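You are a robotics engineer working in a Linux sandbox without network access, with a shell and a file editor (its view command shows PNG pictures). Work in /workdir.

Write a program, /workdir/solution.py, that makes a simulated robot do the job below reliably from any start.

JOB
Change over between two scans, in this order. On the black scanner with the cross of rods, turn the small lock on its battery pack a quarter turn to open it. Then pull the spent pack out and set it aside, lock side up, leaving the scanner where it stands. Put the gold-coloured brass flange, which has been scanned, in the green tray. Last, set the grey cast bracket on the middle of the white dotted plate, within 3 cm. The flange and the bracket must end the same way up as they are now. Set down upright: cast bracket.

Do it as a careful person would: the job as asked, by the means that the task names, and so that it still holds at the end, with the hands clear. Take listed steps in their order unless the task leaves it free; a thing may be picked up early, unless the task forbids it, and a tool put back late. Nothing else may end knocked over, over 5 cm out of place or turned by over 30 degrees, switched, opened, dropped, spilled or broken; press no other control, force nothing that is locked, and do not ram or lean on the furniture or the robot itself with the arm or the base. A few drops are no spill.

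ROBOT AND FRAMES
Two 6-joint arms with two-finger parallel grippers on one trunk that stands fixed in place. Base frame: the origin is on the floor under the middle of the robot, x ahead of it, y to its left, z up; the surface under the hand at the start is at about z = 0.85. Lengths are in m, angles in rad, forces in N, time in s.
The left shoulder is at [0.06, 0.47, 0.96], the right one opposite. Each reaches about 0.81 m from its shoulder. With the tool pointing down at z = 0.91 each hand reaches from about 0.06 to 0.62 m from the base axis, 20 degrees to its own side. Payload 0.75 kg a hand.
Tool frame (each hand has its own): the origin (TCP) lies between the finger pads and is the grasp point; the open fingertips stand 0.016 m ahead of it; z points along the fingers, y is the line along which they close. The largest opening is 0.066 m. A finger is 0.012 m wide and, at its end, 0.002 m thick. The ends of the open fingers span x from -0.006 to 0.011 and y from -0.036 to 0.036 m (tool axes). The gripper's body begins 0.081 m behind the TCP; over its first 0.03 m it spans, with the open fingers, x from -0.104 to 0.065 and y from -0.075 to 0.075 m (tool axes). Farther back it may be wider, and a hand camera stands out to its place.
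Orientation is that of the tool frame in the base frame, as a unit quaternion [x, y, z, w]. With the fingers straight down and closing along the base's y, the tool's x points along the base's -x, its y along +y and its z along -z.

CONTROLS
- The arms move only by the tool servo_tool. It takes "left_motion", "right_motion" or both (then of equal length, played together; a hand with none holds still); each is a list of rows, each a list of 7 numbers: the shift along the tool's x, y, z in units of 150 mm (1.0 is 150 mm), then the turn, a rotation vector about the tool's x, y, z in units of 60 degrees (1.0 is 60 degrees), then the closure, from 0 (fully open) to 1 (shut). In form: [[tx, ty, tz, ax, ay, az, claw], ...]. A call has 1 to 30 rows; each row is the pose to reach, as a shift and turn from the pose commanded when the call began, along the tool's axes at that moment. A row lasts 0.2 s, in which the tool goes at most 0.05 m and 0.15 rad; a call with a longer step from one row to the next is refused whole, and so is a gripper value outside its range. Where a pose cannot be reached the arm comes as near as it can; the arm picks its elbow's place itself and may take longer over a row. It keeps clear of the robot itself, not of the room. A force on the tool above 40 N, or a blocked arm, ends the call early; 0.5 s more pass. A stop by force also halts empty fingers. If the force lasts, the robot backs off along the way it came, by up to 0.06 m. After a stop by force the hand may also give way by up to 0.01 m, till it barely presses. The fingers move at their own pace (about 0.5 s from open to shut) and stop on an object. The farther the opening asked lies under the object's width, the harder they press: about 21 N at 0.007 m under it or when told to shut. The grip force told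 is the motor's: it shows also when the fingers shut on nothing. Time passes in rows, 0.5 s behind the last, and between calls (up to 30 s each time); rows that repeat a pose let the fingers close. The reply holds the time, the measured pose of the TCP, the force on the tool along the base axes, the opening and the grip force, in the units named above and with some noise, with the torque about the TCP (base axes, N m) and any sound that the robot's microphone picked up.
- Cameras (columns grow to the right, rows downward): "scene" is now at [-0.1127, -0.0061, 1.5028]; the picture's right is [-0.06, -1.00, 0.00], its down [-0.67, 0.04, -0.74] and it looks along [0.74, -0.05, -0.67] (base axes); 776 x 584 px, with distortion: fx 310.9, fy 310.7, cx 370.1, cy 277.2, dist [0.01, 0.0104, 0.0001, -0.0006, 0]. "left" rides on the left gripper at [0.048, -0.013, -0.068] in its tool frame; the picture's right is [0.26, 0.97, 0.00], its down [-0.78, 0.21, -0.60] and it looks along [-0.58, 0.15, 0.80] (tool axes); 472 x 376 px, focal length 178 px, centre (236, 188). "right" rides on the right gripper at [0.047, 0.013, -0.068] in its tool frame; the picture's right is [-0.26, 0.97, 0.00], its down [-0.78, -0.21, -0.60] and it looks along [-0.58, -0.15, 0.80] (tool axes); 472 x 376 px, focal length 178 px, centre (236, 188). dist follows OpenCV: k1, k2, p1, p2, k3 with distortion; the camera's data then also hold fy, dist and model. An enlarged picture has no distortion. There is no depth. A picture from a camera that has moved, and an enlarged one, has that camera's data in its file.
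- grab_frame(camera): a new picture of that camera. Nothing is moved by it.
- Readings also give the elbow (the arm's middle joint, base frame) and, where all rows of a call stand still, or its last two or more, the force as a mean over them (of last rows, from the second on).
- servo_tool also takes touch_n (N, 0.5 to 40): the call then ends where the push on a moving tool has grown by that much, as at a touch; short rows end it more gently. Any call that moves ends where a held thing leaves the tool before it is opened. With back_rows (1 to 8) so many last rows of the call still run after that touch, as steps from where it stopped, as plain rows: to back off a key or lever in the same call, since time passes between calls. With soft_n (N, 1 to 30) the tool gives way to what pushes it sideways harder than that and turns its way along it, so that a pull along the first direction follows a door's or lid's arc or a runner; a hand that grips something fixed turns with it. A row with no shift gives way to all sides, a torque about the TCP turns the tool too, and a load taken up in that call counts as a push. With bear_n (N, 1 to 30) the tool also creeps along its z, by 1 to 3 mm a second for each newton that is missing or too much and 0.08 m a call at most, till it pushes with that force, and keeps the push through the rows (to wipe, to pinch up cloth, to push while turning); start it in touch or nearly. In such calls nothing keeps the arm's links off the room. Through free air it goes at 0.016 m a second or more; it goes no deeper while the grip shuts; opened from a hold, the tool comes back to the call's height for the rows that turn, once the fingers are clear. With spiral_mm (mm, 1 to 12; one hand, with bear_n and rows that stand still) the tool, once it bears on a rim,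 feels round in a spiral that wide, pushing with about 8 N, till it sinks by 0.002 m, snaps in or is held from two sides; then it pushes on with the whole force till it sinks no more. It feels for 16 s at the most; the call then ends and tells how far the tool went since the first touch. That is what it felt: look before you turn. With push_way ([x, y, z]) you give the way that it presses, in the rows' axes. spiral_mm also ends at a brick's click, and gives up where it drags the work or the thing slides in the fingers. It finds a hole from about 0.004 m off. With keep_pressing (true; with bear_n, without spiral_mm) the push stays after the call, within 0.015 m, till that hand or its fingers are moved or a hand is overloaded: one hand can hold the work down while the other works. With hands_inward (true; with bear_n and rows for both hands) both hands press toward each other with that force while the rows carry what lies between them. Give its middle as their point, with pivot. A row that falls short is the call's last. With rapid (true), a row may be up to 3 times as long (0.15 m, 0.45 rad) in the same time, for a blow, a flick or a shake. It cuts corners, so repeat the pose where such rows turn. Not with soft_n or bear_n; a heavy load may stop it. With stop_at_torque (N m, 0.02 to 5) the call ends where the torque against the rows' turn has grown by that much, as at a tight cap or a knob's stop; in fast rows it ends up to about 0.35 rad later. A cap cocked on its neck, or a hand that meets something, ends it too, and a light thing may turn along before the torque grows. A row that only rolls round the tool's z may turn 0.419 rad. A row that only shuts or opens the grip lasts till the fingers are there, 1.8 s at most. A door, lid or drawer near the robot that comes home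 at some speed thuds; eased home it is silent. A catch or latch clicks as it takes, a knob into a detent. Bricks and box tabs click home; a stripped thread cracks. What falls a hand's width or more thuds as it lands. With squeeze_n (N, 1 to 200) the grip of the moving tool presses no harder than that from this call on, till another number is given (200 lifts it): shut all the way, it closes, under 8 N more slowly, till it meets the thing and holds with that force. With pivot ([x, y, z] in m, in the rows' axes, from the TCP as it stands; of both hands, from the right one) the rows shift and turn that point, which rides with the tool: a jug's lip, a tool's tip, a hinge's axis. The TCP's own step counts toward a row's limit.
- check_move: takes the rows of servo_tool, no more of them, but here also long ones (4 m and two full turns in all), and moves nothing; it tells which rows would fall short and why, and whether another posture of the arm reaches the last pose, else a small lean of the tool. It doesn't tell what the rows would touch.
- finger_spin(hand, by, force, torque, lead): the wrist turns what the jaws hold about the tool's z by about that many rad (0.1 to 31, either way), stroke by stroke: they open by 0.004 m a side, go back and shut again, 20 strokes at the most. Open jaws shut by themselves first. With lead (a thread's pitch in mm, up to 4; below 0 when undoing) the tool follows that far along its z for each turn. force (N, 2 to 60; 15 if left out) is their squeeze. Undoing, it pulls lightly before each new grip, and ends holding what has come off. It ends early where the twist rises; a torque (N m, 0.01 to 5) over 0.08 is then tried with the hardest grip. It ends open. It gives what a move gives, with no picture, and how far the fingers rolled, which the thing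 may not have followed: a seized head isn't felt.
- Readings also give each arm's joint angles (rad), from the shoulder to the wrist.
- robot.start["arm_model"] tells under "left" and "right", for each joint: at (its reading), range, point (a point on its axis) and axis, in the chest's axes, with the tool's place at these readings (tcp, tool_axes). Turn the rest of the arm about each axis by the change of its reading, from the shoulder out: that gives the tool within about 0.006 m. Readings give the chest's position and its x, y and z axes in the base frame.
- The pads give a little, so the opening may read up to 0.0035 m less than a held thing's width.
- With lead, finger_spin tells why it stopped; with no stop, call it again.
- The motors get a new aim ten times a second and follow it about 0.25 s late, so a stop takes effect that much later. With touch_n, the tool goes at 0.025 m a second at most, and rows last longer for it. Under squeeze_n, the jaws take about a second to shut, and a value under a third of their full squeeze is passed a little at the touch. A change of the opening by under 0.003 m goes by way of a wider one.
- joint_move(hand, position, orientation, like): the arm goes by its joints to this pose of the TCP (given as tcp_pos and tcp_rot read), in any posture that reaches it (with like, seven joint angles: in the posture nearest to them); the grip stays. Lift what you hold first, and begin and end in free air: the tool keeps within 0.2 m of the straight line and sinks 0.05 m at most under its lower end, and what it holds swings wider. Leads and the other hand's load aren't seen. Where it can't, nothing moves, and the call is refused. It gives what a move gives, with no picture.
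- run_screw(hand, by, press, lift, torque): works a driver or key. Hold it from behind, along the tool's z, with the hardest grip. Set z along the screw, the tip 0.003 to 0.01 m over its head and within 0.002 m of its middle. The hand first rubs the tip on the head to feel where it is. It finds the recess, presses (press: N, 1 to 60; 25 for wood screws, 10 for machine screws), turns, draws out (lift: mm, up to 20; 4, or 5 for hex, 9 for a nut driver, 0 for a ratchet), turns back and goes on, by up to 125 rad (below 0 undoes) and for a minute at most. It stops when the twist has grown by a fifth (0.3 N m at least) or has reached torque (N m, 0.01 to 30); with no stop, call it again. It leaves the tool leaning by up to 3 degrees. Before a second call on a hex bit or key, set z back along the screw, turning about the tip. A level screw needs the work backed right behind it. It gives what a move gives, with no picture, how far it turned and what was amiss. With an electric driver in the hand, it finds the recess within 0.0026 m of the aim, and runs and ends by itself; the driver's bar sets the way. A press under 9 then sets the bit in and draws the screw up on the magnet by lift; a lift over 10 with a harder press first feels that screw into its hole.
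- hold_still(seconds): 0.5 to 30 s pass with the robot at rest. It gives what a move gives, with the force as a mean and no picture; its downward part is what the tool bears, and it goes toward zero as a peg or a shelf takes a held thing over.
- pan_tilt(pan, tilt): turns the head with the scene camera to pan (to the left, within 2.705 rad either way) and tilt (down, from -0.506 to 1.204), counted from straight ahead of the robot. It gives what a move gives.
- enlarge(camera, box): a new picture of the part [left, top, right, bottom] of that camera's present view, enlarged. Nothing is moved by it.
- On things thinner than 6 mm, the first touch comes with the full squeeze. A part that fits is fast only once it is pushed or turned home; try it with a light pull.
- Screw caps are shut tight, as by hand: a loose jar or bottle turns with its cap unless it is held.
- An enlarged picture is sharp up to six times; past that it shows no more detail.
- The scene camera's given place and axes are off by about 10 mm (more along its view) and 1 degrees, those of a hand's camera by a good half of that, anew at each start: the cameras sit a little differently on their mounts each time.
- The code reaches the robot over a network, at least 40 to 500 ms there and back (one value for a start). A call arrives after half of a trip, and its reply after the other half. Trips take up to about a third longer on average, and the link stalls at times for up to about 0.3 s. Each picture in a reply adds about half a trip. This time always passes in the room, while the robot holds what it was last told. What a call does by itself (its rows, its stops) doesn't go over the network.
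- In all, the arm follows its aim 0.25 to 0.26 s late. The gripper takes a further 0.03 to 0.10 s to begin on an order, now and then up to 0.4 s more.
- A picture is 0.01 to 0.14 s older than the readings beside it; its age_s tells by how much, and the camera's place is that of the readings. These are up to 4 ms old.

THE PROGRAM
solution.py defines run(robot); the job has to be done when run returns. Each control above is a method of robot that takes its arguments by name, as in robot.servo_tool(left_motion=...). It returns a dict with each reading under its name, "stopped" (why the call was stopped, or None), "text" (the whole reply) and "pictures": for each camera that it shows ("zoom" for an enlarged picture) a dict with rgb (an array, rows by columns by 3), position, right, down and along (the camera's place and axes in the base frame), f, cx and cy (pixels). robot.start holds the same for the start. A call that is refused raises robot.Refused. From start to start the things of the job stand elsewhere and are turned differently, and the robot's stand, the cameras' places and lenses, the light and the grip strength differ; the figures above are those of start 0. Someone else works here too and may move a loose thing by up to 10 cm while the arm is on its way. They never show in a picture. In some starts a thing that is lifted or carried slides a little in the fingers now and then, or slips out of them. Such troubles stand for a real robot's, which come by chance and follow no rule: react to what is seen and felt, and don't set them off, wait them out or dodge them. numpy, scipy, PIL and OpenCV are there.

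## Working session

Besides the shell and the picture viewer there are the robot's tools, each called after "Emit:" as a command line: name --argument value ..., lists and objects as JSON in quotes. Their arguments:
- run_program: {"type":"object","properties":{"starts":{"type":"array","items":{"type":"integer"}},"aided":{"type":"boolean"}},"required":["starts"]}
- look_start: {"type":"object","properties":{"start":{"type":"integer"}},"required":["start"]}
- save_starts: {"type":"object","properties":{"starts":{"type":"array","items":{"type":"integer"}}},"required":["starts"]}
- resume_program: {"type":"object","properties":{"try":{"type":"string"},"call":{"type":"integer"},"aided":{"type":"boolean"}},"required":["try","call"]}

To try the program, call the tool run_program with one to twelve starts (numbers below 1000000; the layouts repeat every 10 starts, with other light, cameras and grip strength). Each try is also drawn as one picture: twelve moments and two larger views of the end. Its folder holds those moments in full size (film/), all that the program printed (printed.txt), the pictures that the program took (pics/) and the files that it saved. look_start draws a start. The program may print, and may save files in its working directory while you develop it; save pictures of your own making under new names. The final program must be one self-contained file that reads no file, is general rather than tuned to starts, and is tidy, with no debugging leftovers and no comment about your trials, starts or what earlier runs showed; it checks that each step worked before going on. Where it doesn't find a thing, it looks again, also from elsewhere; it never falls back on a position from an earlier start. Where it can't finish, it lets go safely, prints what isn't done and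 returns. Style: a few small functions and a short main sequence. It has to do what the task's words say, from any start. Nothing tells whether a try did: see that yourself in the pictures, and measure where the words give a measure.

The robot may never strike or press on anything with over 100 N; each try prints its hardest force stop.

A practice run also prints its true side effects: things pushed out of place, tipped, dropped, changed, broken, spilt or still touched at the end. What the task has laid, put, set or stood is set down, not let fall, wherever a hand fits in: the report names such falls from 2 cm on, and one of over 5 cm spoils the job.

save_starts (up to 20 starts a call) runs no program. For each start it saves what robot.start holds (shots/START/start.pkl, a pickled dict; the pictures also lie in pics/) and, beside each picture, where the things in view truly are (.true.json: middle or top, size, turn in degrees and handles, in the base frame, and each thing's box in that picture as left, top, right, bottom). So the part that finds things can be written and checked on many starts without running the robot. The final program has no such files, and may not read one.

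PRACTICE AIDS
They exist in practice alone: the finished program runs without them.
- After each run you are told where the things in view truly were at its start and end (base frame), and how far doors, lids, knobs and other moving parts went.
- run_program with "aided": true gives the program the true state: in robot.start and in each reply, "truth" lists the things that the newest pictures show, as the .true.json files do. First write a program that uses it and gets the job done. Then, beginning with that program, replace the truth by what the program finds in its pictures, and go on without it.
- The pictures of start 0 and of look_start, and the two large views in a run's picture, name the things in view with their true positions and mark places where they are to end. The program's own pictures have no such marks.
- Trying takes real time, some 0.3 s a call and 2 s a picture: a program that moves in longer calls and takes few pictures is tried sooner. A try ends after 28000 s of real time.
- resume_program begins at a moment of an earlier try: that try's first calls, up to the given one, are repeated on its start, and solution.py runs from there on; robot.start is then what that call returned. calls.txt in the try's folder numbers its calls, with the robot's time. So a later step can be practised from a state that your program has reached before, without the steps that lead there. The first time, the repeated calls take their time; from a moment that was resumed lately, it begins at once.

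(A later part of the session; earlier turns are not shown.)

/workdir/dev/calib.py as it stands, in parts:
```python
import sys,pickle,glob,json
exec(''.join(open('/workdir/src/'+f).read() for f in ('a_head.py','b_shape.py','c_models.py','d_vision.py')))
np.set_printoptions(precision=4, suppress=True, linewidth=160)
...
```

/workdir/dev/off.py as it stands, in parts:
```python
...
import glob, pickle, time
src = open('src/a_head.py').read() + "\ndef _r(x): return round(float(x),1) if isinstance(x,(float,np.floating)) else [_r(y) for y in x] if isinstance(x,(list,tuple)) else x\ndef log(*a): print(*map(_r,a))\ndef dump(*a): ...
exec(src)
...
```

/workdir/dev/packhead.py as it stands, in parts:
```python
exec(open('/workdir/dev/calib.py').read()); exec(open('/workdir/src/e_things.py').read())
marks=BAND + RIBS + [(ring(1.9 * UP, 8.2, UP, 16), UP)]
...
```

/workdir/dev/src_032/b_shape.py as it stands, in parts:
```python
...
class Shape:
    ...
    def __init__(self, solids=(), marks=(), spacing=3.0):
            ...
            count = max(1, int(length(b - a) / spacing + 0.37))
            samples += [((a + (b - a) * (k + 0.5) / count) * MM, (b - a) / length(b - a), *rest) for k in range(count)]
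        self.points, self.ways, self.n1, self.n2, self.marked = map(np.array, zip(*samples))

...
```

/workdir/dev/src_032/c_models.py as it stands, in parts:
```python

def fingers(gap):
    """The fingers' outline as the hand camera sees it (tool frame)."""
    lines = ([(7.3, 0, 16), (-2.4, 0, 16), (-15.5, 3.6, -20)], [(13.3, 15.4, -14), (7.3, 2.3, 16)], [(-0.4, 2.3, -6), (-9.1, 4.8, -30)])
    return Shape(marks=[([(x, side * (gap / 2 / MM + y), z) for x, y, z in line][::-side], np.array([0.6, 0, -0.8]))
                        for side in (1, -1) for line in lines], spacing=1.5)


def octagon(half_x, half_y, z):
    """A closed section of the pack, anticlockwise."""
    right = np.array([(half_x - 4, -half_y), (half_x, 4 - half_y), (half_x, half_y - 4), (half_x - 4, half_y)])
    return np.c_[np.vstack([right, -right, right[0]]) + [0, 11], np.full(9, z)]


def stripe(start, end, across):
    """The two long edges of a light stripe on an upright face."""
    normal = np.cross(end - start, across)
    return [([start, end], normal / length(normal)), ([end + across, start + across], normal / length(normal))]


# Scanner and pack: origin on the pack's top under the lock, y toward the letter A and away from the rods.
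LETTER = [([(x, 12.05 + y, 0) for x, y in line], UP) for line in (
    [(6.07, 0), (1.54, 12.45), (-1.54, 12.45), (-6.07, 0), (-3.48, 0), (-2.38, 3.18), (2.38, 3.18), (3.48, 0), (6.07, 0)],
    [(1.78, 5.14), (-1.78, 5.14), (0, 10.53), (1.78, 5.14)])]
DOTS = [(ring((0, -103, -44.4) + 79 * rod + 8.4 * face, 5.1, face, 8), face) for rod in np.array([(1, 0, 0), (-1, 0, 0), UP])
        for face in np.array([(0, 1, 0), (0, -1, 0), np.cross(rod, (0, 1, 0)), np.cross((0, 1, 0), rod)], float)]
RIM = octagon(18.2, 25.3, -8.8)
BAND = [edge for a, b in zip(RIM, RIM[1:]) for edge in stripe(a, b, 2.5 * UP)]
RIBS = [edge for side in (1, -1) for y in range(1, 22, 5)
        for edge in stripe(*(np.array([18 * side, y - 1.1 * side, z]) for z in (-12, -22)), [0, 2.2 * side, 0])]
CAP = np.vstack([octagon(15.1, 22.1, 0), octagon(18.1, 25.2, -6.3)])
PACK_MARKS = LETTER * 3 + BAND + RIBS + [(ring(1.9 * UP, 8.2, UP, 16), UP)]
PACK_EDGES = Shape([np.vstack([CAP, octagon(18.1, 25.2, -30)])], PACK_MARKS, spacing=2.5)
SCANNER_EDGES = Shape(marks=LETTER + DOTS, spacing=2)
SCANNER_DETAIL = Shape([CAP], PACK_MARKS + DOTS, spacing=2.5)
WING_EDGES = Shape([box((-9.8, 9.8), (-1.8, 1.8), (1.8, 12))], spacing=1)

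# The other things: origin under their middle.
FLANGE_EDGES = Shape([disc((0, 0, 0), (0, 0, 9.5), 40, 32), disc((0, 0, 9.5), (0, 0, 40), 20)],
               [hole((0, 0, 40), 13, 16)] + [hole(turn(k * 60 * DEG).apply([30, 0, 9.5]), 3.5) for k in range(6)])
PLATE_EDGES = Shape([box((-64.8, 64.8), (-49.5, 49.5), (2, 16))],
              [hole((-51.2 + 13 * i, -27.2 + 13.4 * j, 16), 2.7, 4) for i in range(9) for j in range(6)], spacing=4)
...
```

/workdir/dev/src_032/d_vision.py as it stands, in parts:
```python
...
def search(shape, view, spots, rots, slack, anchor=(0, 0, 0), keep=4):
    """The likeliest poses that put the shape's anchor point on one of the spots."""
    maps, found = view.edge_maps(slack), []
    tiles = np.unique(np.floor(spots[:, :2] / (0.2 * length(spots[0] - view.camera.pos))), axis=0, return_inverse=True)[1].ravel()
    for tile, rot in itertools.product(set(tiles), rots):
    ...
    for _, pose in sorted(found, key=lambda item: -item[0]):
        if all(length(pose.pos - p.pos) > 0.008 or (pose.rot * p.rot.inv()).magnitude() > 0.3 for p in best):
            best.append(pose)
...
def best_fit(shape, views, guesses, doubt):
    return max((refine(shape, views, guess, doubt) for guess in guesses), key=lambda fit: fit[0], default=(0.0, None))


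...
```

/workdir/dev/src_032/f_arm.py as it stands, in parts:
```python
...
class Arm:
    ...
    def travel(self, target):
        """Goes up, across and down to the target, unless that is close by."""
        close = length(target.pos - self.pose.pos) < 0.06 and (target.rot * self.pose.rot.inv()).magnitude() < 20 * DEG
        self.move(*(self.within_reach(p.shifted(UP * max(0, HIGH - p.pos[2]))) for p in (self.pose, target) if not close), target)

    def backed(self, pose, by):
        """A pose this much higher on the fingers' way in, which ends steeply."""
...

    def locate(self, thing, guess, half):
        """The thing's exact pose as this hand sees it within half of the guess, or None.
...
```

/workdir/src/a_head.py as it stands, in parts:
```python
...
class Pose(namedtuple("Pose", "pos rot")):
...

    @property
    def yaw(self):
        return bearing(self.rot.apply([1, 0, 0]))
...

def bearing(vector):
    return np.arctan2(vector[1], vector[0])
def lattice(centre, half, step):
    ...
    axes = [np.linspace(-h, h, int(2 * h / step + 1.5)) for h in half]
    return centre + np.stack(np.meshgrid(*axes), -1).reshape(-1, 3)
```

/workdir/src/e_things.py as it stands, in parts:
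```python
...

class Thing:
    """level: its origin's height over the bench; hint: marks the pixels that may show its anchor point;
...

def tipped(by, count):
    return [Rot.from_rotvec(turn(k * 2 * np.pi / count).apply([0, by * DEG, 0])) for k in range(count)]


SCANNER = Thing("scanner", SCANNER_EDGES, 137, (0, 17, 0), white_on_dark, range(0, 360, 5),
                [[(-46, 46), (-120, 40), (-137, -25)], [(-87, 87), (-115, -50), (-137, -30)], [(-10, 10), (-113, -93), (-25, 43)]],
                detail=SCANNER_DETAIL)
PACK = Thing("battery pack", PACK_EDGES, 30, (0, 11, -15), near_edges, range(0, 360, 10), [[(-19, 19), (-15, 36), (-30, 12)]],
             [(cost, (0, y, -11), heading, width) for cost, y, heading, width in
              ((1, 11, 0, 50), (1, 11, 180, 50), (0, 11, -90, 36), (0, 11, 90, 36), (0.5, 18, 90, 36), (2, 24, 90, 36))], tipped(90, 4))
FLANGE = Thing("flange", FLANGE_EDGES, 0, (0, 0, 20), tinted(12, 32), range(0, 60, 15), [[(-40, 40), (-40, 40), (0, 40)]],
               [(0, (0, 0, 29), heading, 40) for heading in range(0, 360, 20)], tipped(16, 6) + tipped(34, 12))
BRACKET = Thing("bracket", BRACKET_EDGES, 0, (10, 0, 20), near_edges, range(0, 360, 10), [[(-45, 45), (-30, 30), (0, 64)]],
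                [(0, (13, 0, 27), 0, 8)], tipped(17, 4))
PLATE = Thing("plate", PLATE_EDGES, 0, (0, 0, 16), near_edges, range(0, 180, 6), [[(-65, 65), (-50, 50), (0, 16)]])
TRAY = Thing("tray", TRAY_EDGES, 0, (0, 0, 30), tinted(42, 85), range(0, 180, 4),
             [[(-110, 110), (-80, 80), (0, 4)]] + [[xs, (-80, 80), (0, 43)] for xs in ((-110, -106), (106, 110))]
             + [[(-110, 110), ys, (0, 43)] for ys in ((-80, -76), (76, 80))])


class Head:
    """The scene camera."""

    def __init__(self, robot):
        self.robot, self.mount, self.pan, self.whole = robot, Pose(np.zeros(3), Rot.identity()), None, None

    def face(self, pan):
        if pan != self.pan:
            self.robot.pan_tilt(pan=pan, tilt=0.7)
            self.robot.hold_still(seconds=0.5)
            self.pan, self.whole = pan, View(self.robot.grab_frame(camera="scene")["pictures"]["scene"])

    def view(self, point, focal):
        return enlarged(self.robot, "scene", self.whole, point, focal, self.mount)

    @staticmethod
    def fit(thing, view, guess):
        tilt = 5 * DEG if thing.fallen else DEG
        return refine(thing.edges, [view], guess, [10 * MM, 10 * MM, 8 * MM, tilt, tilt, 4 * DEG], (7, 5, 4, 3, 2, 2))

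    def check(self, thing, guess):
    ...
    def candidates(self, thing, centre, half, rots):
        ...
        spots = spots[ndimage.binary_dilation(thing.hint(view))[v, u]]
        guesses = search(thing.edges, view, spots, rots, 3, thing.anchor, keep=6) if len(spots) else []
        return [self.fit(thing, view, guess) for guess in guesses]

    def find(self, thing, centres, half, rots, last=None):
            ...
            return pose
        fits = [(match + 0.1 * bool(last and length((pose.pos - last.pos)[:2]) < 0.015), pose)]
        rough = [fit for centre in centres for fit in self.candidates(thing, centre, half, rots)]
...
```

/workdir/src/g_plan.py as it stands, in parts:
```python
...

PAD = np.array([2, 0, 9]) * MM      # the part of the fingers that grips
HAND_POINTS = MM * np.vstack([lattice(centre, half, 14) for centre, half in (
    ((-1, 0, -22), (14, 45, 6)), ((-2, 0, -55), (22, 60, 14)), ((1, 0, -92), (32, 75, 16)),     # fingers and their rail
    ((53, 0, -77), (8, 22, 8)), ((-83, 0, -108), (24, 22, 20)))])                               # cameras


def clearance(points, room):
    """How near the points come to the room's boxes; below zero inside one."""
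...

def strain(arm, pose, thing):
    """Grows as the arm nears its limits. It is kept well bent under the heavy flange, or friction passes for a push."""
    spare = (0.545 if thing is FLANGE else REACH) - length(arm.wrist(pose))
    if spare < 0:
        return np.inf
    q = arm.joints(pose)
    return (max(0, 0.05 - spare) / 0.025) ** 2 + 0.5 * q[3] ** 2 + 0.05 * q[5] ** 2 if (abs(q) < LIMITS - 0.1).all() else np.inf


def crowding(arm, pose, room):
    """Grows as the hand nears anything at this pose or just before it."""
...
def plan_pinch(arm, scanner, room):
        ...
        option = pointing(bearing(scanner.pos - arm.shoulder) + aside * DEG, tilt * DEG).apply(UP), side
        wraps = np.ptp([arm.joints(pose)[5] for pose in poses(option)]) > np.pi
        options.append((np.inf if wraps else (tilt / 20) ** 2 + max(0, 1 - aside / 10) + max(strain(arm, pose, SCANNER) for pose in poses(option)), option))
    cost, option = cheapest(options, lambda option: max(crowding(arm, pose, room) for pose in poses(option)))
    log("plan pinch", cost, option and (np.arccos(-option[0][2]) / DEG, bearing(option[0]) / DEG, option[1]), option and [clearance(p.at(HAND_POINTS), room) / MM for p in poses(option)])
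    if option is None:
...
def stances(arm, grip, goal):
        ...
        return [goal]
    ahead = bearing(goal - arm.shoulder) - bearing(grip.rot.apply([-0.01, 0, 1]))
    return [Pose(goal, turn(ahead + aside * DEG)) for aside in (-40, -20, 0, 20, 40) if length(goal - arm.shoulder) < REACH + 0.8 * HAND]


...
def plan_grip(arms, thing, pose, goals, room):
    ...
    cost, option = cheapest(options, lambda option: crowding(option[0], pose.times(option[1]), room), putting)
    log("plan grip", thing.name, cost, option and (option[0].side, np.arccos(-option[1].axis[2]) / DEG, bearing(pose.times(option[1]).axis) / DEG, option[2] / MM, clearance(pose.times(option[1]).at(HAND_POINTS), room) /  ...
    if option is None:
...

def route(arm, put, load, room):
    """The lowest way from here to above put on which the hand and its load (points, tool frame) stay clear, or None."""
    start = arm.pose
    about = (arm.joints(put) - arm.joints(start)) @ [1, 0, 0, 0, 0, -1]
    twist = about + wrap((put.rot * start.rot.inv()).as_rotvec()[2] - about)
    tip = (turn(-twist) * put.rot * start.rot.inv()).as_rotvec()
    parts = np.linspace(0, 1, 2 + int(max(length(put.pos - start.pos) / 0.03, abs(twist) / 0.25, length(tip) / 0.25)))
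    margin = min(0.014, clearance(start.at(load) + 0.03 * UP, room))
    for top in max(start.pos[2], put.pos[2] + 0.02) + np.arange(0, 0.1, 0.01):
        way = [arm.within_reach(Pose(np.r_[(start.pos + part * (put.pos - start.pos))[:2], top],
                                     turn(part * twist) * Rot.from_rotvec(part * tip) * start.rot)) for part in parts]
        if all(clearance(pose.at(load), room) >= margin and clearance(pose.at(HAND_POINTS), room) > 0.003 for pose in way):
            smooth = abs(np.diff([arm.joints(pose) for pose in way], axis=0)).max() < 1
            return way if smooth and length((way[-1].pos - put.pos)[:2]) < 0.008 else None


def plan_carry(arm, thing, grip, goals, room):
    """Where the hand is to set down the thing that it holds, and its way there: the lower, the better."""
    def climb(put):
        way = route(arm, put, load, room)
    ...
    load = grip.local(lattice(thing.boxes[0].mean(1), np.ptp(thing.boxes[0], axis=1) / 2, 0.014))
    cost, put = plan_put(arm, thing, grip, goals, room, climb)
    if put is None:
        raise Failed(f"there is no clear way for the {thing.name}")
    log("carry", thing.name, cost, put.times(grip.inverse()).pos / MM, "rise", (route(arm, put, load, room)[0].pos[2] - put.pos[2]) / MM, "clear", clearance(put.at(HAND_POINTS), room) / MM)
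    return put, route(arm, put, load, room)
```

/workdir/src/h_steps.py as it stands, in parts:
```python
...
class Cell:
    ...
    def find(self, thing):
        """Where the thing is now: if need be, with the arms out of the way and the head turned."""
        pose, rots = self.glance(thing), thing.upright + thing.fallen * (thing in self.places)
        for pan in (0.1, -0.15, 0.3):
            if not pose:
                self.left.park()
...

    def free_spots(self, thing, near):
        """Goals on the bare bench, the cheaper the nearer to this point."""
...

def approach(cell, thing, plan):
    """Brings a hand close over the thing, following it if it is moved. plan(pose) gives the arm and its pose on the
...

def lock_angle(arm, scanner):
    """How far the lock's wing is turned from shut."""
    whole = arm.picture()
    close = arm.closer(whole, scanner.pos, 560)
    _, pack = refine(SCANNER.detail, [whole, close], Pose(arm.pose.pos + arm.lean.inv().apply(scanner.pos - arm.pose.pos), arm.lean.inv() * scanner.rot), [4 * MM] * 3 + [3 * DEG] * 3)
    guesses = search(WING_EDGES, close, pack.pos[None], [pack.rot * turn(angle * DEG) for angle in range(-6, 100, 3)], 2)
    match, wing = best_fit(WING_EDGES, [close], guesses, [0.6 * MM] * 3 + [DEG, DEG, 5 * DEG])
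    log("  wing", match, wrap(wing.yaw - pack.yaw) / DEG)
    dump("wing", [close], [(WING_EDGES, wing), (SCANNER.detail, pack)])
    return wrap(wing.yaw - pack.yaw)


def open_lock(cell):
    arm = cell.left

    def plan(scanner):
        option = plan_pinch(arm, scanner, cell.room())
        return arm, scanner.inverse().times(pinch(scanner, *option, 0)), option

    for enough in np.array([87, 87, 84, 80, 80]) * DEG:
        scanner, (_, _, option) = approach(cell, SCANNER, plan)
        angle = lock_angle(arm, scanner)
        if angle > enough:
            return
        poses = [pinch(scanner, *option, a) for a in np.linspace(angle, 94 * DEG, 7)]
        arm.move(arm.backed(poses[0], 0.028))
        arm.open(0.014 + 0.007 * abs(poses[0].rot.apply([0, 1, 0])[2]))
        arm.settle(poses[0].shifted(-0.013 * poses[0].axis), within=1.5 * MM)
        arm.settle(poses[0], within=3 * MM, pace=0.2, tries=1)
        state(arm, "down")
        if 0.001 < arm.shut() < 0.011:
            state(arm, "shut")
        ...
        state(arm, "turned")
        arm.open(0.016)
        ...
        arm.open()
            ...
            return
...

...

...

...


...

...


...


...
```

```bash
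cd /workdir && for r in 033_start90 034_start74; do echo "## $r"; grep -v -E -- '    ->|head (tray|plate|flange|bracket)' runs/$r/log.txt | sed -n '/plan grip/,$p' | cut -c1-175; done
```

```text
## 033_start90
plan grip battery pack 20.48 ['left', 48.0, 74.64, 50.0, -1.77, 483.33]
  head battery pack 0.63 [387.1 224.1 858.1] -76.53 tilt 89.21
  hand battery pack 0.59 [368.6 215.3 856.5] -36.64 lean [-56.2  10.9   0. ] off [-18.5  -8.8  -1.5]
plan grip battery pack 20.16 ['left', 48.0, 74.15, 50.0, -1.42, 475.62]
  settle [-1.4 -1.3  0.3] [-0.2 -0.   0.2]
  hand battery pack 0.66 [366.7 216.3 860.5] -40.46 lean [-56.2  10.8   0. ] off [-1.9  1.   4. ]
  settle [1.5 0.3 1.8] [-0.3 -1.3  0.2]
STOP stopped in row 3 (left hand): the force on the tool passed its limit at 51 N (the readings [1.7, -2.0, 2.4] 65.9 [380.4 215.9 883.8] 1.33
STOP stopped in row 4 (left hand): the force on the tool passed its limit at 40 N (the readings [2.2, -3.8, 1.8] 65.9 [381.6 215.3 883.8] 1.33
  settle [ 3.8 -2.6 17.4] [-1.2 -1.6 -0.3]
   gripped t 334.4 pos [381.5 215.4 883.8] F [-1.7, 1.0, 0.6] gap 49.3 32.7
   lifted t 336.3 pos [381.1 214.3 889.3] F [-3.8, 4.7, -8.2] gap 49.3 32.9
carry battery pack 6.26 [520. 230. 880.] rise 60.0 clear 23.47
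  settle [-0.5  0.6 -4.1] [0.4 0.5 0. ]
  carried [ 0.7 -1.1  2.5]
  settle [0.5 0.2 1.1] [ 2.3 -1.1  1.5]
  lowered [  2.2  -1.2 -12. ] [-0.3, 0.9, 10.3]
  lowered [  2.2  -1.1 -12.7] [-4.2, 1.5, 17.3]
   opened t 356.8 pos [520.4 255.7 879.1] F [-1.7, -0.1, 1.4] gap 65.9 0.1
  hand battery pack 0.58 [531.1 231.  881.6] -44.73 lean [ 3.6  0.4 -0. ] off [11.1  1.   1.6]
## 034_start74
plan grip battery pack 37.34 ['left', 114.0, -35.68, 50.0, -3.09, 458.47]
  head battery pack 0.76 [502.7 163.9 874.3] -164.58 tilt 90.43
  hand battery pack 0.8 [506.3 146.6 869.7] -9.48 lean [-35.  -45.4   0. ] off [  3.6 -17.3  -4.5]
plan grip battery pack 39.04 ['left', 102.0, -35.08, 50.0, -5.89, 508.0]
  settle [0.3 1.2 1.2] [-0.1  0.1 -0. ]
  hand battery pack 0.75 [505.3 147.7 869. ] -36.41 lean [-35.1 -45.3   0. ] off [-1.   1.1 -0.7]
  settle [-0.2 -0.6 -1. ] [ 0.2  0.  -0.2]
  settle [-0.5 -0.6  0.4] [ 0.2 -0.1 -0.2]
   gripped t 248.7 pos [503.  162.5 878.1] F [-1.4, 0.6, 6.0] gap 49.3 27.3
   lifted t 250.5 pos [500.5 164.  887.4] F [1.5, -0.7, -10.8] gap 49.3 27.0
carry battery pack 18.8 [460. 230. 869.] rise 50.0 clear 14.33
  settle [-0.2  0.4  0.5] [-0.  -0.1  0. ]
  carried [ 0.7 -2.8  6. ]
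  settle [ 0.1  0.5 -0.4] [-0.7 -0.5 -0. ]
  lowered [  0.2   0.3 -13.8] [5.5, -5.6, 18.2]
  lowered [  1.1  -0.6 -14. ] [-8.1, 6.1, 23.9]
   opened t 270.1 pos [449.1 221.7 876. ] F [-6.1, 5.1, 1.8] gap 66.0 0.1
  hand battery pack 0.72 [463.3 228.5 868.6] 20.54 lean [ 54.9 -16.3   0. ] off [ 3.3 -1.5 -0.5]
  head battery pack 0.22 [458.1 226.7 871.8] 47.32 tilt 88.51
  head battery pack 0.34 [453.1 240.8 871.6] -102.02 tilt 1.12
  head battery pack 0.33 [595.3 170.9 888.4] -88.39 tilt 5.98
  head battery pack 0.27 [600.7 197.6 879.4] 37.99 tilt 12.89
  head battery pack 0.76 [454.3 242.5 880.1] 97.24 tilt 88.56
plan grip battery pack 19.41 ['left', 48.0, -102.95, 50.0, 14.4, 432.0]
  head battery pack 0.76 [453.2 242.1 881.3] 97.75 tilt 88.49
  hand battery pack 0.62 [464.9 230.5 867.5] 18.1 lean [ 55.5 -14.3   0. ] off [ 11.7 -11.5 -13.8]
plan grip battery pack 14.09 ['left', 36.0, -102.77, 50.0, 10.37, 437.94]
  settle [ 1.1  0.3 -0.7] [-0.1 -0.1  0.1]
  hand battery pack 0.54 [463.3 231.8 867.1] 6.33 lean [ 55.6 -13.8   0. ] off [-1.6  1.3 -0.4]
  settle [ 0.8  0.2 -1.3] [ 0.3  0.  -0.1]
  settle [-0.5 -0.4 -0.4] [-0.4 -0.   0.1]
   gripped t 352.4 pos [450.4 229.  872.6] F [4.4, 2.3, 4.8] gap 49.3 27.1
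   lifted t 354.4 pos [448.2 229.7 887.6] F [-0.2, -1.5, -9.3] gap 49.3 26.9
carry battery pack 7.12 [480. 110. 880.] rise 50.0 clear 12.66
  settle [0.7 0.  0.4] [ 0.   0.1 -0.1]
  carried [-1.4 -2.3  1.4]
  settle [-1.2  1.3 -3. ] [ 0.5  0.4 -0.1]
  lowered [ 4.  -3.3 -6.4] [-1.5, 1.4, 12.3]
  lowered [ 4.2 -3.3 -6.6] [3.6, -3.2, 16.1]
   opened t 388.5 pos [489.8 119.2 874.8] F [-8.9, 4.5, 3.9] gap 66.0 0.0
  hand battery pack 0.52 [484.7 108.5 883.1] -60.22 lean [ 0.5  2.1 -0. ] off [ 4.7 -1.5  3.1]
```

```bash
cd /workdir && cp -r src dev/src_034 && python3 dev/final.py && awk 'length>120 {print FNR": "$0}' solution.py
```

```text
1010 lines; longest 183 ; over 120: 36
144:     lines = ([(7.3, 0, 16), (-2.4, 0, 16), (-15.5, 3.6, -20)], [(13.3, 15.4, -14), (7.3, 2.3, 16)], [(-0.4, 2.3, -6), (-9.1, 4.8, -30)])
163:     [(6.07, 0), (1.54, 12.45), (-1.54, 12.45), (-6.07, 0), (-3.48, 0), (-2.38, 3.18), (2.38, 3.18), (3.48, 0), (6.07, 0)],
165: DOTS = [(ring((0, -103, -44.4) + 79 * rod + 8.4 * face, 5.1, face, 8), face) for rod in np.array([(1, 0, 0), (-1, 0, 0), UP])
253:     tiles = np.unique(np.floor(spots[:, :2] / (0.2 * length(spots[0] - view.camera.pos))), axis=0, return_inverse=True)[1].ravel()
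257:         layer = np.round(np.arctan2(across[:, 1], across[:, 0]) * 8 / np.pi).astype(int) % 16 + 16 * ~shape.marked[index]
349:                 [[(-46, 46), (-120, 40), (-137, -25)], [(-87, 87), (-115, -50), (-137, -30)], [(-10, 10), (-113, -93), (-25, 43)]],
351: PACK = Thing("battery pack", PACK_EDGES, 30, (0, 11, -15), near_edges, range(0, 360, 10), [[(-19, 19), (-15, 36), (-30, 12)]],
353:               ((1, 11, 0, 50), (1, 11, 180, 50), (0, 11, -90, 36), (0, 11, 90, 36), (0.5, 18, 90, 36), (2, 24, 90, 36))], tipped(90, 4))
354: FLANGE = Thing("flange", FLANGE_EDGES, 0, (0, 0, 20), tinted(12, 32), range(0, 60, 15), [[(-40, 40), (-40, 40), (0, 40)]],
356: BRACKET = Thing("bracket", BRACKET_EDGES, 0, (10, 0, 20), near_edges, range(0, 360, 10), [[(-45, 45), (-30, 30), (0, 64)]],
385:         """(match, pose) from a close picture of the place where the thing seems to be; a fallen one must show better."""
467:         return Pose(self.shoulder + upper.apply([UPPER, 0, 0]) + fore.apply([FORE, 0, 0]) + rot.apply([0, 0, HAND]), rot)
478:             rows = [[*(self.command.local(p.pos) / 0.15), *((self.command.rot.inv() * p.rot).as_rotvec() / (60 * DEG)), self.claw] for p in part]
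502:             size = max(max(length(a.pos - b.pos) / 0.04, (a.rot * b.rot.inv()).magnitude() / 0.13) for a, b in zip(probe, probe[1:]))
544:             self.drive([np.linalg.solve(rates, miss) @ free if length(miss) < 8 * MM else self.joints(target) - q], pace)
549:         self.move(*(self.within_reach(p.shifted(UP * max(0, HIGH - p.pos[2]))) for p in (self.pose, target) if not close), target)
602:         guesses = search(thing.detail, whole, spots, [turn(k * 4 * DEG) * guess.rot for k in range(-2, 3)], 2, keep=6) if len(spots) else []
634:     return (max(0, 0.05 - spare) / 0.025) ** 2 + 0.5 * q[3] ** 2 + 0.05 * q[5] ** 2 if (abs(q) < LIMITS - 0.1).all() else np.inf
663:     """The (axis, side) for turning the lock by a roll of the hand; the wrist rather keeps right, away from the monitor."""
671:         options.append((np.inf if wraps else (tilt / 20) ** 2 + max(0, 1 - aside / 10) + max(strain(arm, pose, SCANNER) for pose in poses(option)), option))
692:     return [Pose(goal, turn(ahead + aside * DEG)) for aside in (-40, -20, 0, 20, 40) if length(goal - arm.shoulder) < REACH + 0.8 * HAND]
712:     options = [(cost + strain(arm, pose.times(grip).shifted(UP * 0.01), thing), (arm, grip, width)) for arm in arms for cost, grip, width in grips(thing, pose.fallen)]
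730:         if all(clearance(pose.at(load), room) >= margin and clearance(pose.at(HAND_POINTS), room) > 0.003 for pose in way):
774:                 pose = self.head.find(thing, [(0.52, 0.25, BENCH), (0.5, -0.22, BENCH)] + UP * (thing.level + 5 * MM), 0.27, rots)
785:         fixed = np.array([[(0.2, 1), (-1, 1), (0, BENCH)], [(0.3, 1), (left, 1), (0, 2)], [(0.2, 0.38), (rail, 1), (0, BENCH + 0.05)]])
786:         return [(pose, thing.boxes) for thing, pose in self.places.items() if thing is not without] + [(Pose(np.zeros(3), turn(0)), fixed)]
793:         spots = [spot for spot in lattice([0.52, 0.05, BENCH], (0.12, 0.4, 0), 0.02) if clearance(spot + body, room) > 0.001]
832:     _, pack = refine(SCANNER.detail, [whole, close], Pose(arm.pose.pos + arm.lean.inv().apply(scanner.pos - arm.pose.pos), arm.lean.inv() * scanner.rot), [4 * MM] * 3 + [3 * DEG] * 3)
833:     guesses = search(WING_EDGES, close, pack.pos[None], [pack.rot * turn(angle * DEG) for angle in range(-6, 100, 3)], 2)
856:             arm.move(*(pose.shifted(-0.005 * UP) for pose in poses[1:]), pace=0.5)  # a light push keeps the scanner from turning along
870:     pose, (arm, grip, width) = approach(cell, seen_as, lambda pose: plan_grip(arms, thing, pose, goals(), cell.room(thing)))
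936:     """Goals for a fallen pack that can't be stood up from where it lies: lock to one side, with room for the hand there."""
964:         return [(20 * abs(x) + 60 * abs(y), cell.places[TRAY].at([x, y, z]), 0.055) for x, y, z in offsets] + stopovers(cell, FLANGE)
967:     bring(cell, FLANGE, [cell.right, cell.left], goals, lambda pose: (abs(cell.places[TRAY].local(pose.pos)) < (0.08, 0.05, 0.025)).all(), TRAY)
975:     bring(cell, BRACKET, [cell.right], goals, lambda pose: length((pose.pos - cell.places[PLATE].pos)[:2]) < 0.018, PLATE)
979:     """The left hand may begin beside the monitor or the cell's corner post, so it goes straight back and in before it swings."""
```

```bash
cd /workdir && timeout 280 python3 dev/t1.py 2>&1 | sed 's/ t [0-9.]*$//' > /tmp/before.txt
cd /workdir && python3 - <<'E'
exec(open('dev/ed.py').read())
# ---- head
sub('a_head.py','''    @property
    def yaw(self):''','''    def swung(self, rot, about):
        return Pose(about + rot.apply(self.pos - about), rot * self.rot)

    def angle_to(self, other):
        return (self.rot * other.rot.inv()).magnitude()

    @property
    def yaw(self):''')
sub('a_head.py','''def bearing(vector):''','''def apart(a, b):
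    """The distance between two points as seen from above."""
    return length((a - b)[:2])


def bearing(vector):''')
sub('a_head.py','''    return centre + np.stack(np.meshgrid(*axes), -1).reshape(-1, 3)
''','''    return centre + np.stack(np.meshgrid(*axes), -1).reshape(-1, 3)


ORIGIN = Pose(np.zeros(3), turn(0))
''')
# ---- shape
sub('b_shape.py','''            samples += [((a + (b - a) * (k + 0.5) / count) * MM, (b - a) / length(b - a), *rest) for k in range(count)]
''','''            way = (b - a) / length(b - a)
            samples += [((a + (b - a) * (k + 0.5) / count) * MM, way, *rest) for k in range(count)]
''')
open('src/c_models.py','w').write('''

def fingers(gap):
    """The fingers' outline as the hand camera sees it (tool frame)."""
    lines = ([(7.3, 0, 16), (-2.4, 0, 16), (-15.5, 3.6, -20)],
             [(13.3, 15.4, -14), (7.3, 2.3, 16)],
             [(-0.4, 2.3, -6), (-9.1, 4.8, -30)])
    marks = [([(x, side * (gap / 2 / MM + y), z) for x, y, z in line][::-side], np.array([0.6, 0, -0.8]))
             for side in (1, -1) for line in lines]
    return Shape(marks=marks, spacing=1.5)


def octagon(half_x, half_y, z):
    """A closed section of the pack, anticlockwise."""
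    right = np.array([(half_x - 4, -half_y), (half_x, 4 - half_y), (half_x, half_y - 4), (half_x - 4, half_y)])
    return np.c_[np.vstack([right, -right, right[0]]) + [0, 11], np.full(9, z)]


def stripe(start, end, across):
    """The two long edges of a light stripe on an upright face."""
    normal = np.cross(end - start, across)
    return [([start, end], normal / length(normal)), ([end + across, start + across], normal / length(normal))]


# Scanner and pack: origin on the pack's top under the lock, y toward the letter A and away from the rods.
LETTER = [([(x, 12.05 + y, 0) for x, y in line + line[:1]], UP) for line in (
    [(6.07, 0), (1.54, 12.45), (-1.54, 12.45), (-6.07, 0), (-3.48, 0), (-2.38, 3.18), (2.38, 3.18), (3.48, 0)],
    [(1.78, 5.14), (-1.78, 5.14), (0, 10.53)])]
DOTS = [(ring((0, -103, -44.4) + 79 * rod + 8.4 * face, 5.1, face, 8), face)
        for rod in np.array([(1, 0, 0), (-1, 0, 0), UP])
        for face in np.array([(0, 1, 0), (0, -1, 0), np.cross(rod, (0, 1, 0)), np.cross((0, 1, 0), rod)], float)]
RIM = octagon(18.2, 25.3, -8.8)
BAND = [edge for a, b in zip(RIM, RIM[1:]) for edge in stripe(a, b, 2.5 * UP)]
RIBS = [edge for side in (1, -1) for y in range(1, 22, 5)
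        for edge in stripe(*(np.array([18 * side, y - 1.1 * side, z]) for z in (-12, -22)), [0, 2.2 * side, 0])]
CAP = np.vstack([octagon(15.1, 22.1, 0), octagon(18.1, 25.2, -6.3)])
PACK_MARKS = LETTER * 3 + BAND + RIBS + [(ring(1.9 * UP, 8.2, UP, 16), UP)]
PACK_EDGES = Shape([np.vstack([CAP, octagon(18.1, 25.2, -30)])], PACK_MARKS, spacing=2.5)
SCANNER_EDGES = Shape(marks=LETTER + DOTS, spacing=2)
SCANNER_DETAIL = Shape([CAP], PACK_MARKS + DOTS, spacing=2.5)
WING_EDGES = Shape([box((-9.8, 9.8), (-1.8, 1.8), (1.8, 12))], spacing=1)

# The other things: origin under their middle.
FLANGE_EDGES = Shape(
    [disc((0, 0, 0), (0, 0, 9.5), 40, 32), disc((0, 0, 9.5), (0, 0, 40), 20)],
    [hole((0, 0, 40), 13, 16)] + [hole(turn(k * 60 * DEG).apply([30, 0, 9.5]), 3.5) for k in range(6)])
PLATE_EDGES = Shape(
    [box((-64.8, 64.8), (-49.5, 49.5), (2, 16))],
    [hole((-51.2 + 13 * i, -27.2 + 13.4 * j, 16), 2.7, 4) for i in range(9) for j in range(6)], spacing=4)
BRACKET_EDGES = Shape(
    [box((-44.3, 44.3), (-29.4, 29.4), (0.5, 9.6)), box((35.5, 44.3), (-29.4, 29.4), (0.5, 63.3)),
     [(x, y, z) for y in (-4.1, 4.1) for x, z in ((-35.8, 9.6), (35.5, 9.6), (35.5, 58.1))],
     disc((-30.8, -18.5, 9.6), (-30.8, -18.5, 16.8), 8.4), disc((35.5, 18.6, 42.5), (26, 18.6, 42.5), 8.3)])
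TRAY_EDGES = Shape(
    [box((-110, 110), (-80, 80), (1, 42.5))],
    [([(x * 106.7, y * 76.7, 42.5) for x, y in ((1, 1), (1, -1), (-1, -1), (-1, 1), (1, 1))], UP)], spacing=8)
''')
# ---- vision
sub('d_vision.py','''    tiles = np.unique(np.floor(spots[:, :2] / (0.2 * length(spots[0] - view.camera.pos))), axis=0, return_inverse=True)[1].ravel()
''','''    width = 0.2 * length(spots[0] - view.camera.pos)  # within a tile this wide the shape looks much the same
    tiles = np.unique(np.floor(spots[:, :2] / width), axis=0, return_inverse=True)[1].ravel()
''')
sub('d_vision.py','''        layer = np.round(np.arctan2(across[:, 1], across[:, 0]) * 8 / np.pi).astype(int) % 16 + 16 * ~shape.marked[index]
''','''        layer = np.round(bearing(across.T) * 8 / np.pi).astype(int) % 16 + 16 * ~shape.marked[index]
''')
sub('d_vision.py','(pose.rot * p.rot.inv()).magnitude() > 0.3','pose.angle_to(p) > 0.3')
sub('d_vision.py','''    maps, found = view.edge_maps(slack), []
''','''    if not len(spots):
        return []
    maps, found = view.edge_maps(slack), []
''')
sub('d_vision.py','''    return max((refine(shape, views, guess, doubt) for guess in guesses), key=lambda fit: fit[0], default=(0.0, None))
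''','''    fits = (refine(shape, views, guess, doubt) for guess in guesses)
    return max(fits, key=lambda fit: fit[0], default=(0.0, None))
''')
# ---- things
between('e_things.py','class Thing:','class Head:','''def tipped(by, count):
    return [Rot.from_rotvec(turn(k * 2 * np.pi / count).apply([0, by * DEG, 0])) for k in range(count)]


class Thing:
    """What is known of a thing beforehand (mm, degrees).

    level: its origin's height over the bench; hint: marks the pixels that may show its anchor point;
    yaws: the turns to try; boxes: the room it takes; holds: (cost, point, heading of the hand, width) for gripping it;
    falls: how it may lie after a slip; detail: its edges from close by.
    """

    def __init__(self, name, edges, anchor, hint, yaws, boxes, level=0, holds=(), falls=(), detail=None):
        self.name, self.edges, self.hint, self.detail = name, edges, hint, detail or edges
        self.level, self.anchor, self.boxes = level * MM, np.array(anchor) * MM, np.array(boxes) * MM
        self.upright = [turn(yaw * DEG) for yaw in yaws]
        self.fallen = [rot * fall for rot in self.upright for fall in falls]
        self.holds = [(cost, np.array(point) * MM, heading * DEG, width * MM) for cost, point, heading, width in holds]


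SCANNER = Thing("scanner", SCANNER_EDGES, (0, 17, 0), white_on_dark, range(0, 360, 5), level=137, detail=SCANNER_DETAIL,
                boxes=[[(-46, 46), (-120, 40), (-137, -25)], [(-87, 87), (-115, -50), (-137, -30)],
                       [(-10, 10), (-113, -93), (-25, 43)]])
PACK = Thing("battery pack", PACK_EDGES, (0, 11, -15), near_edges, range(0, 360, 10), level=30,
             boxes=[[(-19, 19), (-15, 36), (-30, 12)]], falls=tipped(90, 4),
             holds=[(1, (0, 11, -11), 0, 50), (1, (0, 11, -11), 180, 50), (0, (0, 11, -11), -90, 36),
                    (0, (0, 11, -11), 90, 36), (0.5, (0, 18, -11), 90, 36), (2, (0, 24, -11), 90, 36)])
FLANGE = Thing("flange", FLANGE_EDGES, (0, 0, 20), tinted(12, 32), range(0, 60, 15),
               boxes=[[(-40, 40), (-40, 40), (0, 40)]], falls=tipped(16, 6) + tipped(34, 12),
               holds=[(0, (0, 0, 29), heading, 40) for heading in range(0, 360, 20)])
BRACKET = Thing("bracket", BRACKET_EDGES, (10, 0, 20), near_edges, range(0, 360, 10),
                boxes=[[(-45, 45), (-30, 30), (0, 64)]], falls=tipped(17, 4), holds=[(0, (13, 0, 27), 0, 8)])
PLATE = Thing("plate", PLATE_EDGES, (0, 0, 16), near_edges, range(0, 180, 6), boxes=[[(-65, 65), (-50, 50), (0, 16)]])
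TRAY = Thing("tray", TRAY_EDGES, (0, 0, 30), tinted(42, 85), range(0, 180, 4),
             boxes=[[(-110, 110), (-80, 80), (0, 4)],
                    [(-110, -106), (-80, 80), (0, 43)], [(106, 110), (-80, 80), (0, 43)],
                    [(-110, 110), (-80, -76), (0, 43)], [(-110, 110), (76, 80), (0, 43)]])


''')
sub('e_things.py','robot, Pose(np.zeros(3), Rot.identity()), None, None','robot, ORIGIN, None, None')
sub('e_things.py','"""(match, pose) from a close picture of the place where the thing seems to be; a fallen one must show better."""','"""(match, pose) from a close picture of where the thing seems to be; a fallen one must show better."""')
sub('e_things.py','''        guesses = search(thing.edges, view, spots, rots, 3, thing.anchor, keep=6) if len(spots) else []
''','''        guesses = search(thing.edges, view, spots, rots, 3, thing.anchor, keep=6)
''')
sub('e_things.py','length((pose.pos - last.pos)[:2]) < 0.015','apart(pose.pos, last.pos) < 0.015')
# ---- arm
sub('f_arm.py','''        return Pose(self.shoulder + upper.apply([UPPER, 0, 0]) + fore.apply([FORE, 0, 0]) + rot.apply([0, 0, HAND]), rot)
''','''        wrist = self.shoulder + upper.apply([UPPER, 0, 0]) + fore.apply([FORE, 0, 0])
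        return Pose(wrist + rot.apply([0, 0, HAND]), rot)
''')
sub('f_arm.py','''            rows = [[*(self.command.local(p.pos) / 0.15), *((self.command.rot.inv() * p.rot).as_rotvec() / (60 * DEG)), self.claw] for p in part]
''','''            shifts = [self.command.inverse().times(pose) for pose in part]
            rows = [[*(shift.pos / 0.15), *(shift.rot.as_rotvec() / (60 * DEG)), self.claw] for shift in shifts]
''')
sub('f_arm.py','''max(max(length(a.pos - b.pos) / 0.04, (a.rot * b.rot.inv()).magnitude() / 0.13) for a, b in zip(probe, probe[1:]))''','''max(max(length(a.pos - b.pos) / 0.04, a.angle_to(b) / 0.13) for a, b in zip(probe, probe[1:]))''')
sub('f_arm.py','''            self.drive([np.linalg.solve(rates, miss) @ free if length(miss) < 8 * MM else self.joints(target) - q], pace)
''','''            change = np.linalg.solve(rates, miss) @ free if length(miss) < 8 * MM else self.joints(target) - q
            self.drive([change], pace)
''')
between('f_arm.py','        close = length(target.pos - self.pose.pos) < 0.06','    def backed','''        close = length(target.pos - self.pose.pos) < 0.06 and target.angle_to(self.pose) < 20 * DEG
        over = [self.within_reach(pose.shifted(UP * max(0, HIGH - pose.pos[2]))) for pose in (self.pose, target)]
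        self.move(*([] if close else over), target)

''')
between('f_arm.py','    def locate(self, thing, guess, half):','','''    def as_seen(self, pose):
        """A pose as the hand camera shows it: the hand leans a little from how it is read."""
        return pose.swung(self.lean.inv(), self.pose.pos)

    def locate(self, thing, guess, half):
        """The thing's exact pose as this hand sees it within half of the guess, or None.
        A slight lean is the hand's own; a greater one is the thing's."""
        whole, guess, small = self.picture(), self.as_seen(guess), thing in (SCANNER, PACK)
        close = self.closer(whole, guess.at(thing.anchor), (420 if small else 260) if half < 0.03 else 300)
        spots = lattice(guess.pos, (half, half, min(half, 0.02)), 2.5 * MM)
        spots = spots[close.inside(close.project(spots + guess.rot.apply(thing.anchor)))]
        guesses = search(thing.detail, whole, spots, [turn(k * 4 * DEG) * guess.rot for k in range(-2, 3)], 2, keep=6)
        match, pose = best_fit(thing.detail, [whole, close], guesses, [8 * MM] * 3 + [3 * DEG] * 3)
        if pose: log("  hand", thing.name, match, pose.pos / MM, pose.yaw / DEG, "lean", np.cross(pose.axis, UP) / DEG, "off", (pose.pos - guess.pos) / MM)
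        dump("hand_" + thing.name, [whole, close], [(thing.detail, pose)])
        if match < (0.39 if small else 0.5):  # the lock's wing may hide the letter
            return None
        if length(np.cross(self.lean.apply(pose.axis), UP)) < 8 * DEG:
            self.lean = Rot.from_rotvec(np.cross(pose.axis, UP))
        return pose.swung(self.lean, self.pose.pos)
''')
# ---- plan
between('g_plan.py','PAD = np.array','def clearance','''PAD = np.array([2, 0, 9]) * MM  # the part of the fingers that grips
HAND_POINTS = MM * np.vstack([lattice(centre, half, 14) for centre, half in (
    ((-1, 0, -22), (14, 45, 6)), ((-2, 0, -55), (22, 60, 14)), ((1, 0, -92), (32, 75, 16)),  # fingers and their rail
    ((53, 0, -77), (8, 22, 8)), ((-83, 0, -108), (24, 22, 20)))])                            # cameras


''')
between('g_plan.py','def strain(','def crowding','''def strain(arm, pose, thing):
    """Grows as the arm nears its limits. It stays well bent under the heavy flange, or friction passes for a push."""
    spare = (0.545 if thing is FLANGE else REACH) - length(arm.wrist(pose))
    if spare < 0 or (abs(q := arm.joints(pose)) >= LIMITS - 0.1).any():
        return np.inf
    return (max(0, 0.05 - spare) / 0.025) ** 2 + 0.5 * q[3] ** 2 + 0.05 * q[5] ** 2


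''')
sub('g_plan.py','''    """The (axis, side) for turning the lock by a roll of the hand; the wrist rather keeps right, away from the monitor."""''','''    """The (axis, side) for turning the lock by a roll of the hand; the wrist rather keeps away from the monitor."""''')
sub('g_plan.py','''        wraps = np.ptp([arm.joints(pose)[5] for pose in poses(option)]) > np.pi
        options.append((np.inf if wraps else (tilt / 20) ** 2 + max(0, 1 - aside / 10) + max(strain(arm, pose, SCANNER) for pose in poses(option)), option))
    cost, option = cheapest''','''        if np.ptp([arm.joints(pose)[5] for pose in poses(option)]) < np.pi:
            worst = max(strain(arm, pose, SCANNER) for pose in poses(option))
            options.append(((tilt / 20) ** 2 + max(0, 1 - aside / 10) + worst, option))
    _, option = cheapest''')
sub('g_plan.py','log("plan pinch", cost,','log("plan pinch", _,')
sub('g_plan.py','''    ahead = bearing(goal - arm.shoulder) - bearing(grip.rot.apply([-0.01, 0, 1]))
    return [Pose(goal, turn(ahead + aside * DEG)) for aside in (-40, -20, 0, 20, 40) if length(goal - arm.shoulder) < REACH + 0.8 * HAND]
''','''    if length(goal - arm.shoulder) > REACH + 0.8 * HAND:
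        return []
    ahead = bearing(goal - arm.shoulder) - bearing(grip.rot.apply([-0.01, 0, 1]))
    return [Pose(goal, turn(ahead + aside * DEG)) for aside in (-40, -20, 0, 20, 40)]
''')
sub('g_plan.py','''(arm, grip, width)) for arm in arms for cost, grip, width in grips(thing, pose.fallen)]
    cost, option = cheapest''','''(arm, grip, width))
               for arm in arms for cost, grip, width in grips(thing, pose.fallen)]
    _, option = cheapest''')
sub('g_plan.py','log("plan grip", thing.name, cost,','log("plan grip", thing.name, _,')
between('g_plan.py','def route(','def plan_carry','''def route(arm, put, load, room):
    """The lowest way to above put on which the hand and its load (points, tool frame) stay clear, or None."""
    start = arm.pose
    about = (arm.joints(put) - arm.joints(start)) @ [1, 0, 0, 0, 0, -1]
    twist = about + wrap((put.rot * start.rot.inv()).as_rotvec()[2] - about)
    tip = (turn(-twist) * put.rot * start.rot.inv()).as_rotvec()
    count = 2 + int(max(length(put.pos - start.pos) / 0.03, abs(twist) / 0.25, length(tip) / 0.25))
    line = [Pose(start.pos + part * (put.pos - start.pos), turn(part * twist) * Rot.from_rotvec(part * tip) * start.rot)
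            for part in np.linspace(0, 1, count)]
    margin = min(0.014, clearance(start.at(load) + 0.03 * UP, room))
    for top in max(start.pos[2], put.pos[2] + 0.02) + np.arange(0, 0.1, 0.01):
        way = [arm.within_reach(pose.shifted(UP * (top - pose.pos[2]))) for pose in line]
        if all(clearance(p.at(load), room) >= margin and clearance(p.at(HAND_POINTS), room) > 0.003 for p in way):
            smooth = abs(np.diff([arm.joints(pose) for pose in way], axis=0)).max() < 1
            return way if smooth and apart(way[-1].pos, put.pos) < 0.008 else None
    return None


''')
sub('g_plan.py','    cost, put = plan_put(arm, thing, grip, goals, room, climb)','    _, put = plan_put(arm, thing, grip, goals, room, climb)')
sub('g_plan.py','log("carry", thing.name, cost,','log("carry", thing.name, _,')
# ---- steps
sub('h_steps.py','''        pose, rots = self.glance(thing), thing.upright + thing.fallen * (thing in self.places)
''','''        pose, rots = self.glance(thing), thing.upright + thing.fallen * (thing in self.places)
        centres = np.array([(0.52, 0.25, BENCH), (0.5, -0.22, BENCH)]) + UP * (thing.level + 5 * MM)
''')
sub('h_steps.py','''self.head.find(thing, [(0.52, 0.25, BENCH), (0.5, -0.22, BENCH)] + UP * (thing.level + 5 * MM), 0.27, rots)''','self.head.find(thing, centres, 0.27, rots)')
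between('h_steps.py','        fixed = np.array([[(0.2, 1)','    def free_spots','''        fixed = np.array([[(0.2, 1), (-1, 1), (0, BENCH)], [(0.3, 1), (left, 1), (0, 2)],
                          [(0.2, 0.38), (rail, 1), (0, BENCH + 0.05)]])
        return [(pose, thing.boxes) for thing, pose in self.places.items() if thing is not without] + [(ORIGIN, fixed)]

''')
between('h_steps.py','        spots = [spot for spot in lattice([0.52','def approach','''        return [(20 * apart(spot, near), spot + UP * thing.level, 0.02)
                for spot in lattice([0.52, 0.05, BENCH], (0.12, 0.4, 0), 0.02) if clearance(spot + body, room) > 0.001]


''')
between('h_steps.py','def lock_angle','def take(','''def lock_angle(arm, scanner):
    """How far the lock's wing is turned from shut."""
    whole = arm.picture()
    close = arm.closer(whole, scanner.pos, 560)
    _, pack = refine(SCANNER.detail, [whole, close], arm.as_seen(scanner), [4 * MM] * 3 + [3 * DEG] * 3)
    rots = [pack.rot * turn(angle * DEG) for angle in range(-6, 100, 3)]
    guesses = search(WING_EDGES, close, pack.pos[None], rots, 2)
    _, wing = best_fit(WING_EDGES, [close], guesses, [0.6 * MM] * 3 + [DEG, DEG, 5 * DEG])
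    log("  wing", _, wrap(wing.yaw - pack.yaw) / DEG)
    dump("wing", [close], [(WING_EDGES, wing), (SCANNER.detail, pack)])
    return wrap(wing.yaw - pack.yaw)


def turn_wing(arm, poses):
    """Pinches the wing at the first pose, turns it through the others and draws back.
    A light push keeps the scanner from turning along."""
    arm.move(arm.backed(poses[0], 0.028))
    arm.open(0.014 + 0.007 * abs(poses[0].rot.apply([0, 1, 0])[2]))
    arm.settle(poses[0].shifted(-0.013 * poses[0].axis), within=1.5 * MM)
    arm.settle(poses[0], within=3 * MM, pace=0.2, tries=1)
    state(arm, "down")
    if 0.001 < arm.shut() < 0.011:
        state(arm, "shut")
        arm.move(*(pose.shifted(-0.005 * UP) for pose in poses[1:]), pace=0.5)
    state(arm, "turned")
    arm.open(0.016)
    arm.move(arm.backed(arm.pose, 0.04), pace=0.5)
    arm.open()


def open_lock(cell):
    def plan(scanner):
        option = plan_pinch(arm, scanner, cell.room())
        return arm, scanner.inverse().times(pinch(scanner, *option, 0)), option

    arm = cell.left
    for enough in np.array([87, 87, 84, 80, 80]) * DEG:
        scanner, (_, _, option) = approach(cell, SCANNER, plan)
        angle = lock_angle(arm, scanner)
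        if angle > enough:
            return
        turn_wing(arm, [pinch(scanner, *option, a) for a in np.linspace(angle, 94 * DEG, 7)])
        scanner = arm.locate(SCANNER, scanner, 0.012)
        if scanner and lock_angle(arm, scanner) > enough:
            cell.places[SCANNER] = scanner
            return
    raise Failed("the lock doesn't open")


''')
sub('h_steps.py','''    seen_as = thing if thing in cell.places else SCANNER
    pose, (arm, grip, width) = approach(cell, seen_as, lambda pose: plan_grip(arms, thing, pose, goals(), cell.room(thing)))
''','''    def plan(pose):
        return plan_grip(arms, thing, pose, goals(), cell.room(thing))

    seen_as = thing if thing in cell.places else SCANNER  # the pack, while it is still in the scanner
    pose, (arm, grip, width) = approach(cell, seen_as, plan)
''')
sub('h_steps.py','length((cell.places[onto].pos - known.pos)[:2]) < 0.012','apart(cell.places[onto].pos, known.pos) < 0.012')
sub('h_steps.py','''"""Goals for a fallen pack that can't be stood up from where it lies: lock to one side, with room for the hand there."""''','''"""Goals from which a fallen pack is easy to stand up: its lock to one side, with room for the hand there."""''')
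sub('h_steps.py','length((goal[1] - seat)[:2]) > 0.12','apart(goal[1], seat) > 0.12')
between('h_steps.py','def move_flange','','''def move_flange(cell):
    def goals():
        return [(20 * abs(x) + 60 * abs(y), cell.places[TRAY].at([x, y, z]), 0.055)
                for x, y, z in lattice(UP * 0.004, (0.045, 0.016, 0), 0.016)] + stopovers(cell, FLANGE)

    def in_tray(pose):
        return (abs(cell.places[TRAY].local(pose.pos)) < (0.08, 0.05, 0.025)).all()

    cell.find(TRAY)
    bring(cell, FLANGE, [cell.right, cell.left], goals, in_tray, TRAY)


def move_bracket(cell):
    def goals():
        return [(0, cell.places[PLATE].at(PLATE.anchor), 0.025)] + stopovers(cell, BRACKET)

    cell.find(PLATE)
    bring(cell, BRACKET, [cell.right], goals, lambda pose: apart(pose.pos, cell.places[PLATE].pos) < 0.018, PLATE)


def get_ready(cell):
    """The left hand may be beside the monitor or the cell's post, so it goes straight back and in before it swings."""
    back = cell.left.pose.shifted([min(0, 0.16 - cell.left.pose.pos[0]), 0, 0])
    cell.left.move(back, cell.left.stand(cell.left.joints(back)[0], 0.15), pace=0.7)
    for arm in (cell.left, cell.right):
        arm.park()
        arm.calibrate()


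def clear_hands(cell):
    """Sets down what a hand still holds, and draws both hands back."""
    for arm in (cell.left, cell.right):
        with contextlib.suppress(Exception):
            if arm.held:
                set_down(arm)
        with contextlib.suppress(Exception):
            arm.open()
            arm.park()


def run(robot):
    cell = Cell(robot)
    steps = [(get_ready, "getting ready"), (open_lock, "opening the lock"), (remove_pack, "setting the pack aside"),
             (move_flange, "putting the flange in the tray"), (move_bracket, "setting the bracket on the plate")]
    for done, (step, _) in enumerate(steps):
        try:
            log("=====", _, cell.left.last["t"], cell.right.last["t"])
            step(cell)
        except Exception as trouble:
            log(__import__("traceback").format_exc())
            clear_hands(cell)
            print(f"Stopped: {trouble}. Not done: {', '.join(name for _, name in steps[done:])}.")
            return
    print("The change-over is done.")
''')
E
timeout 280 python3 dev/t1.py 2>&1 | sed 's/ t [0-9.]*$//' > /tmp/after.txt; diff /tmp/before.txt /tmp/after.txt && echo same plans; python3 dev/final.py && awk 'length>120 {print FNR": "$0}' solution.py
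```

```text
same plans
1069 lines; longest 120 ; over 120: 0
```

```bash
cd /workdir && dev/mk.sh
```

```text
(no output)
```

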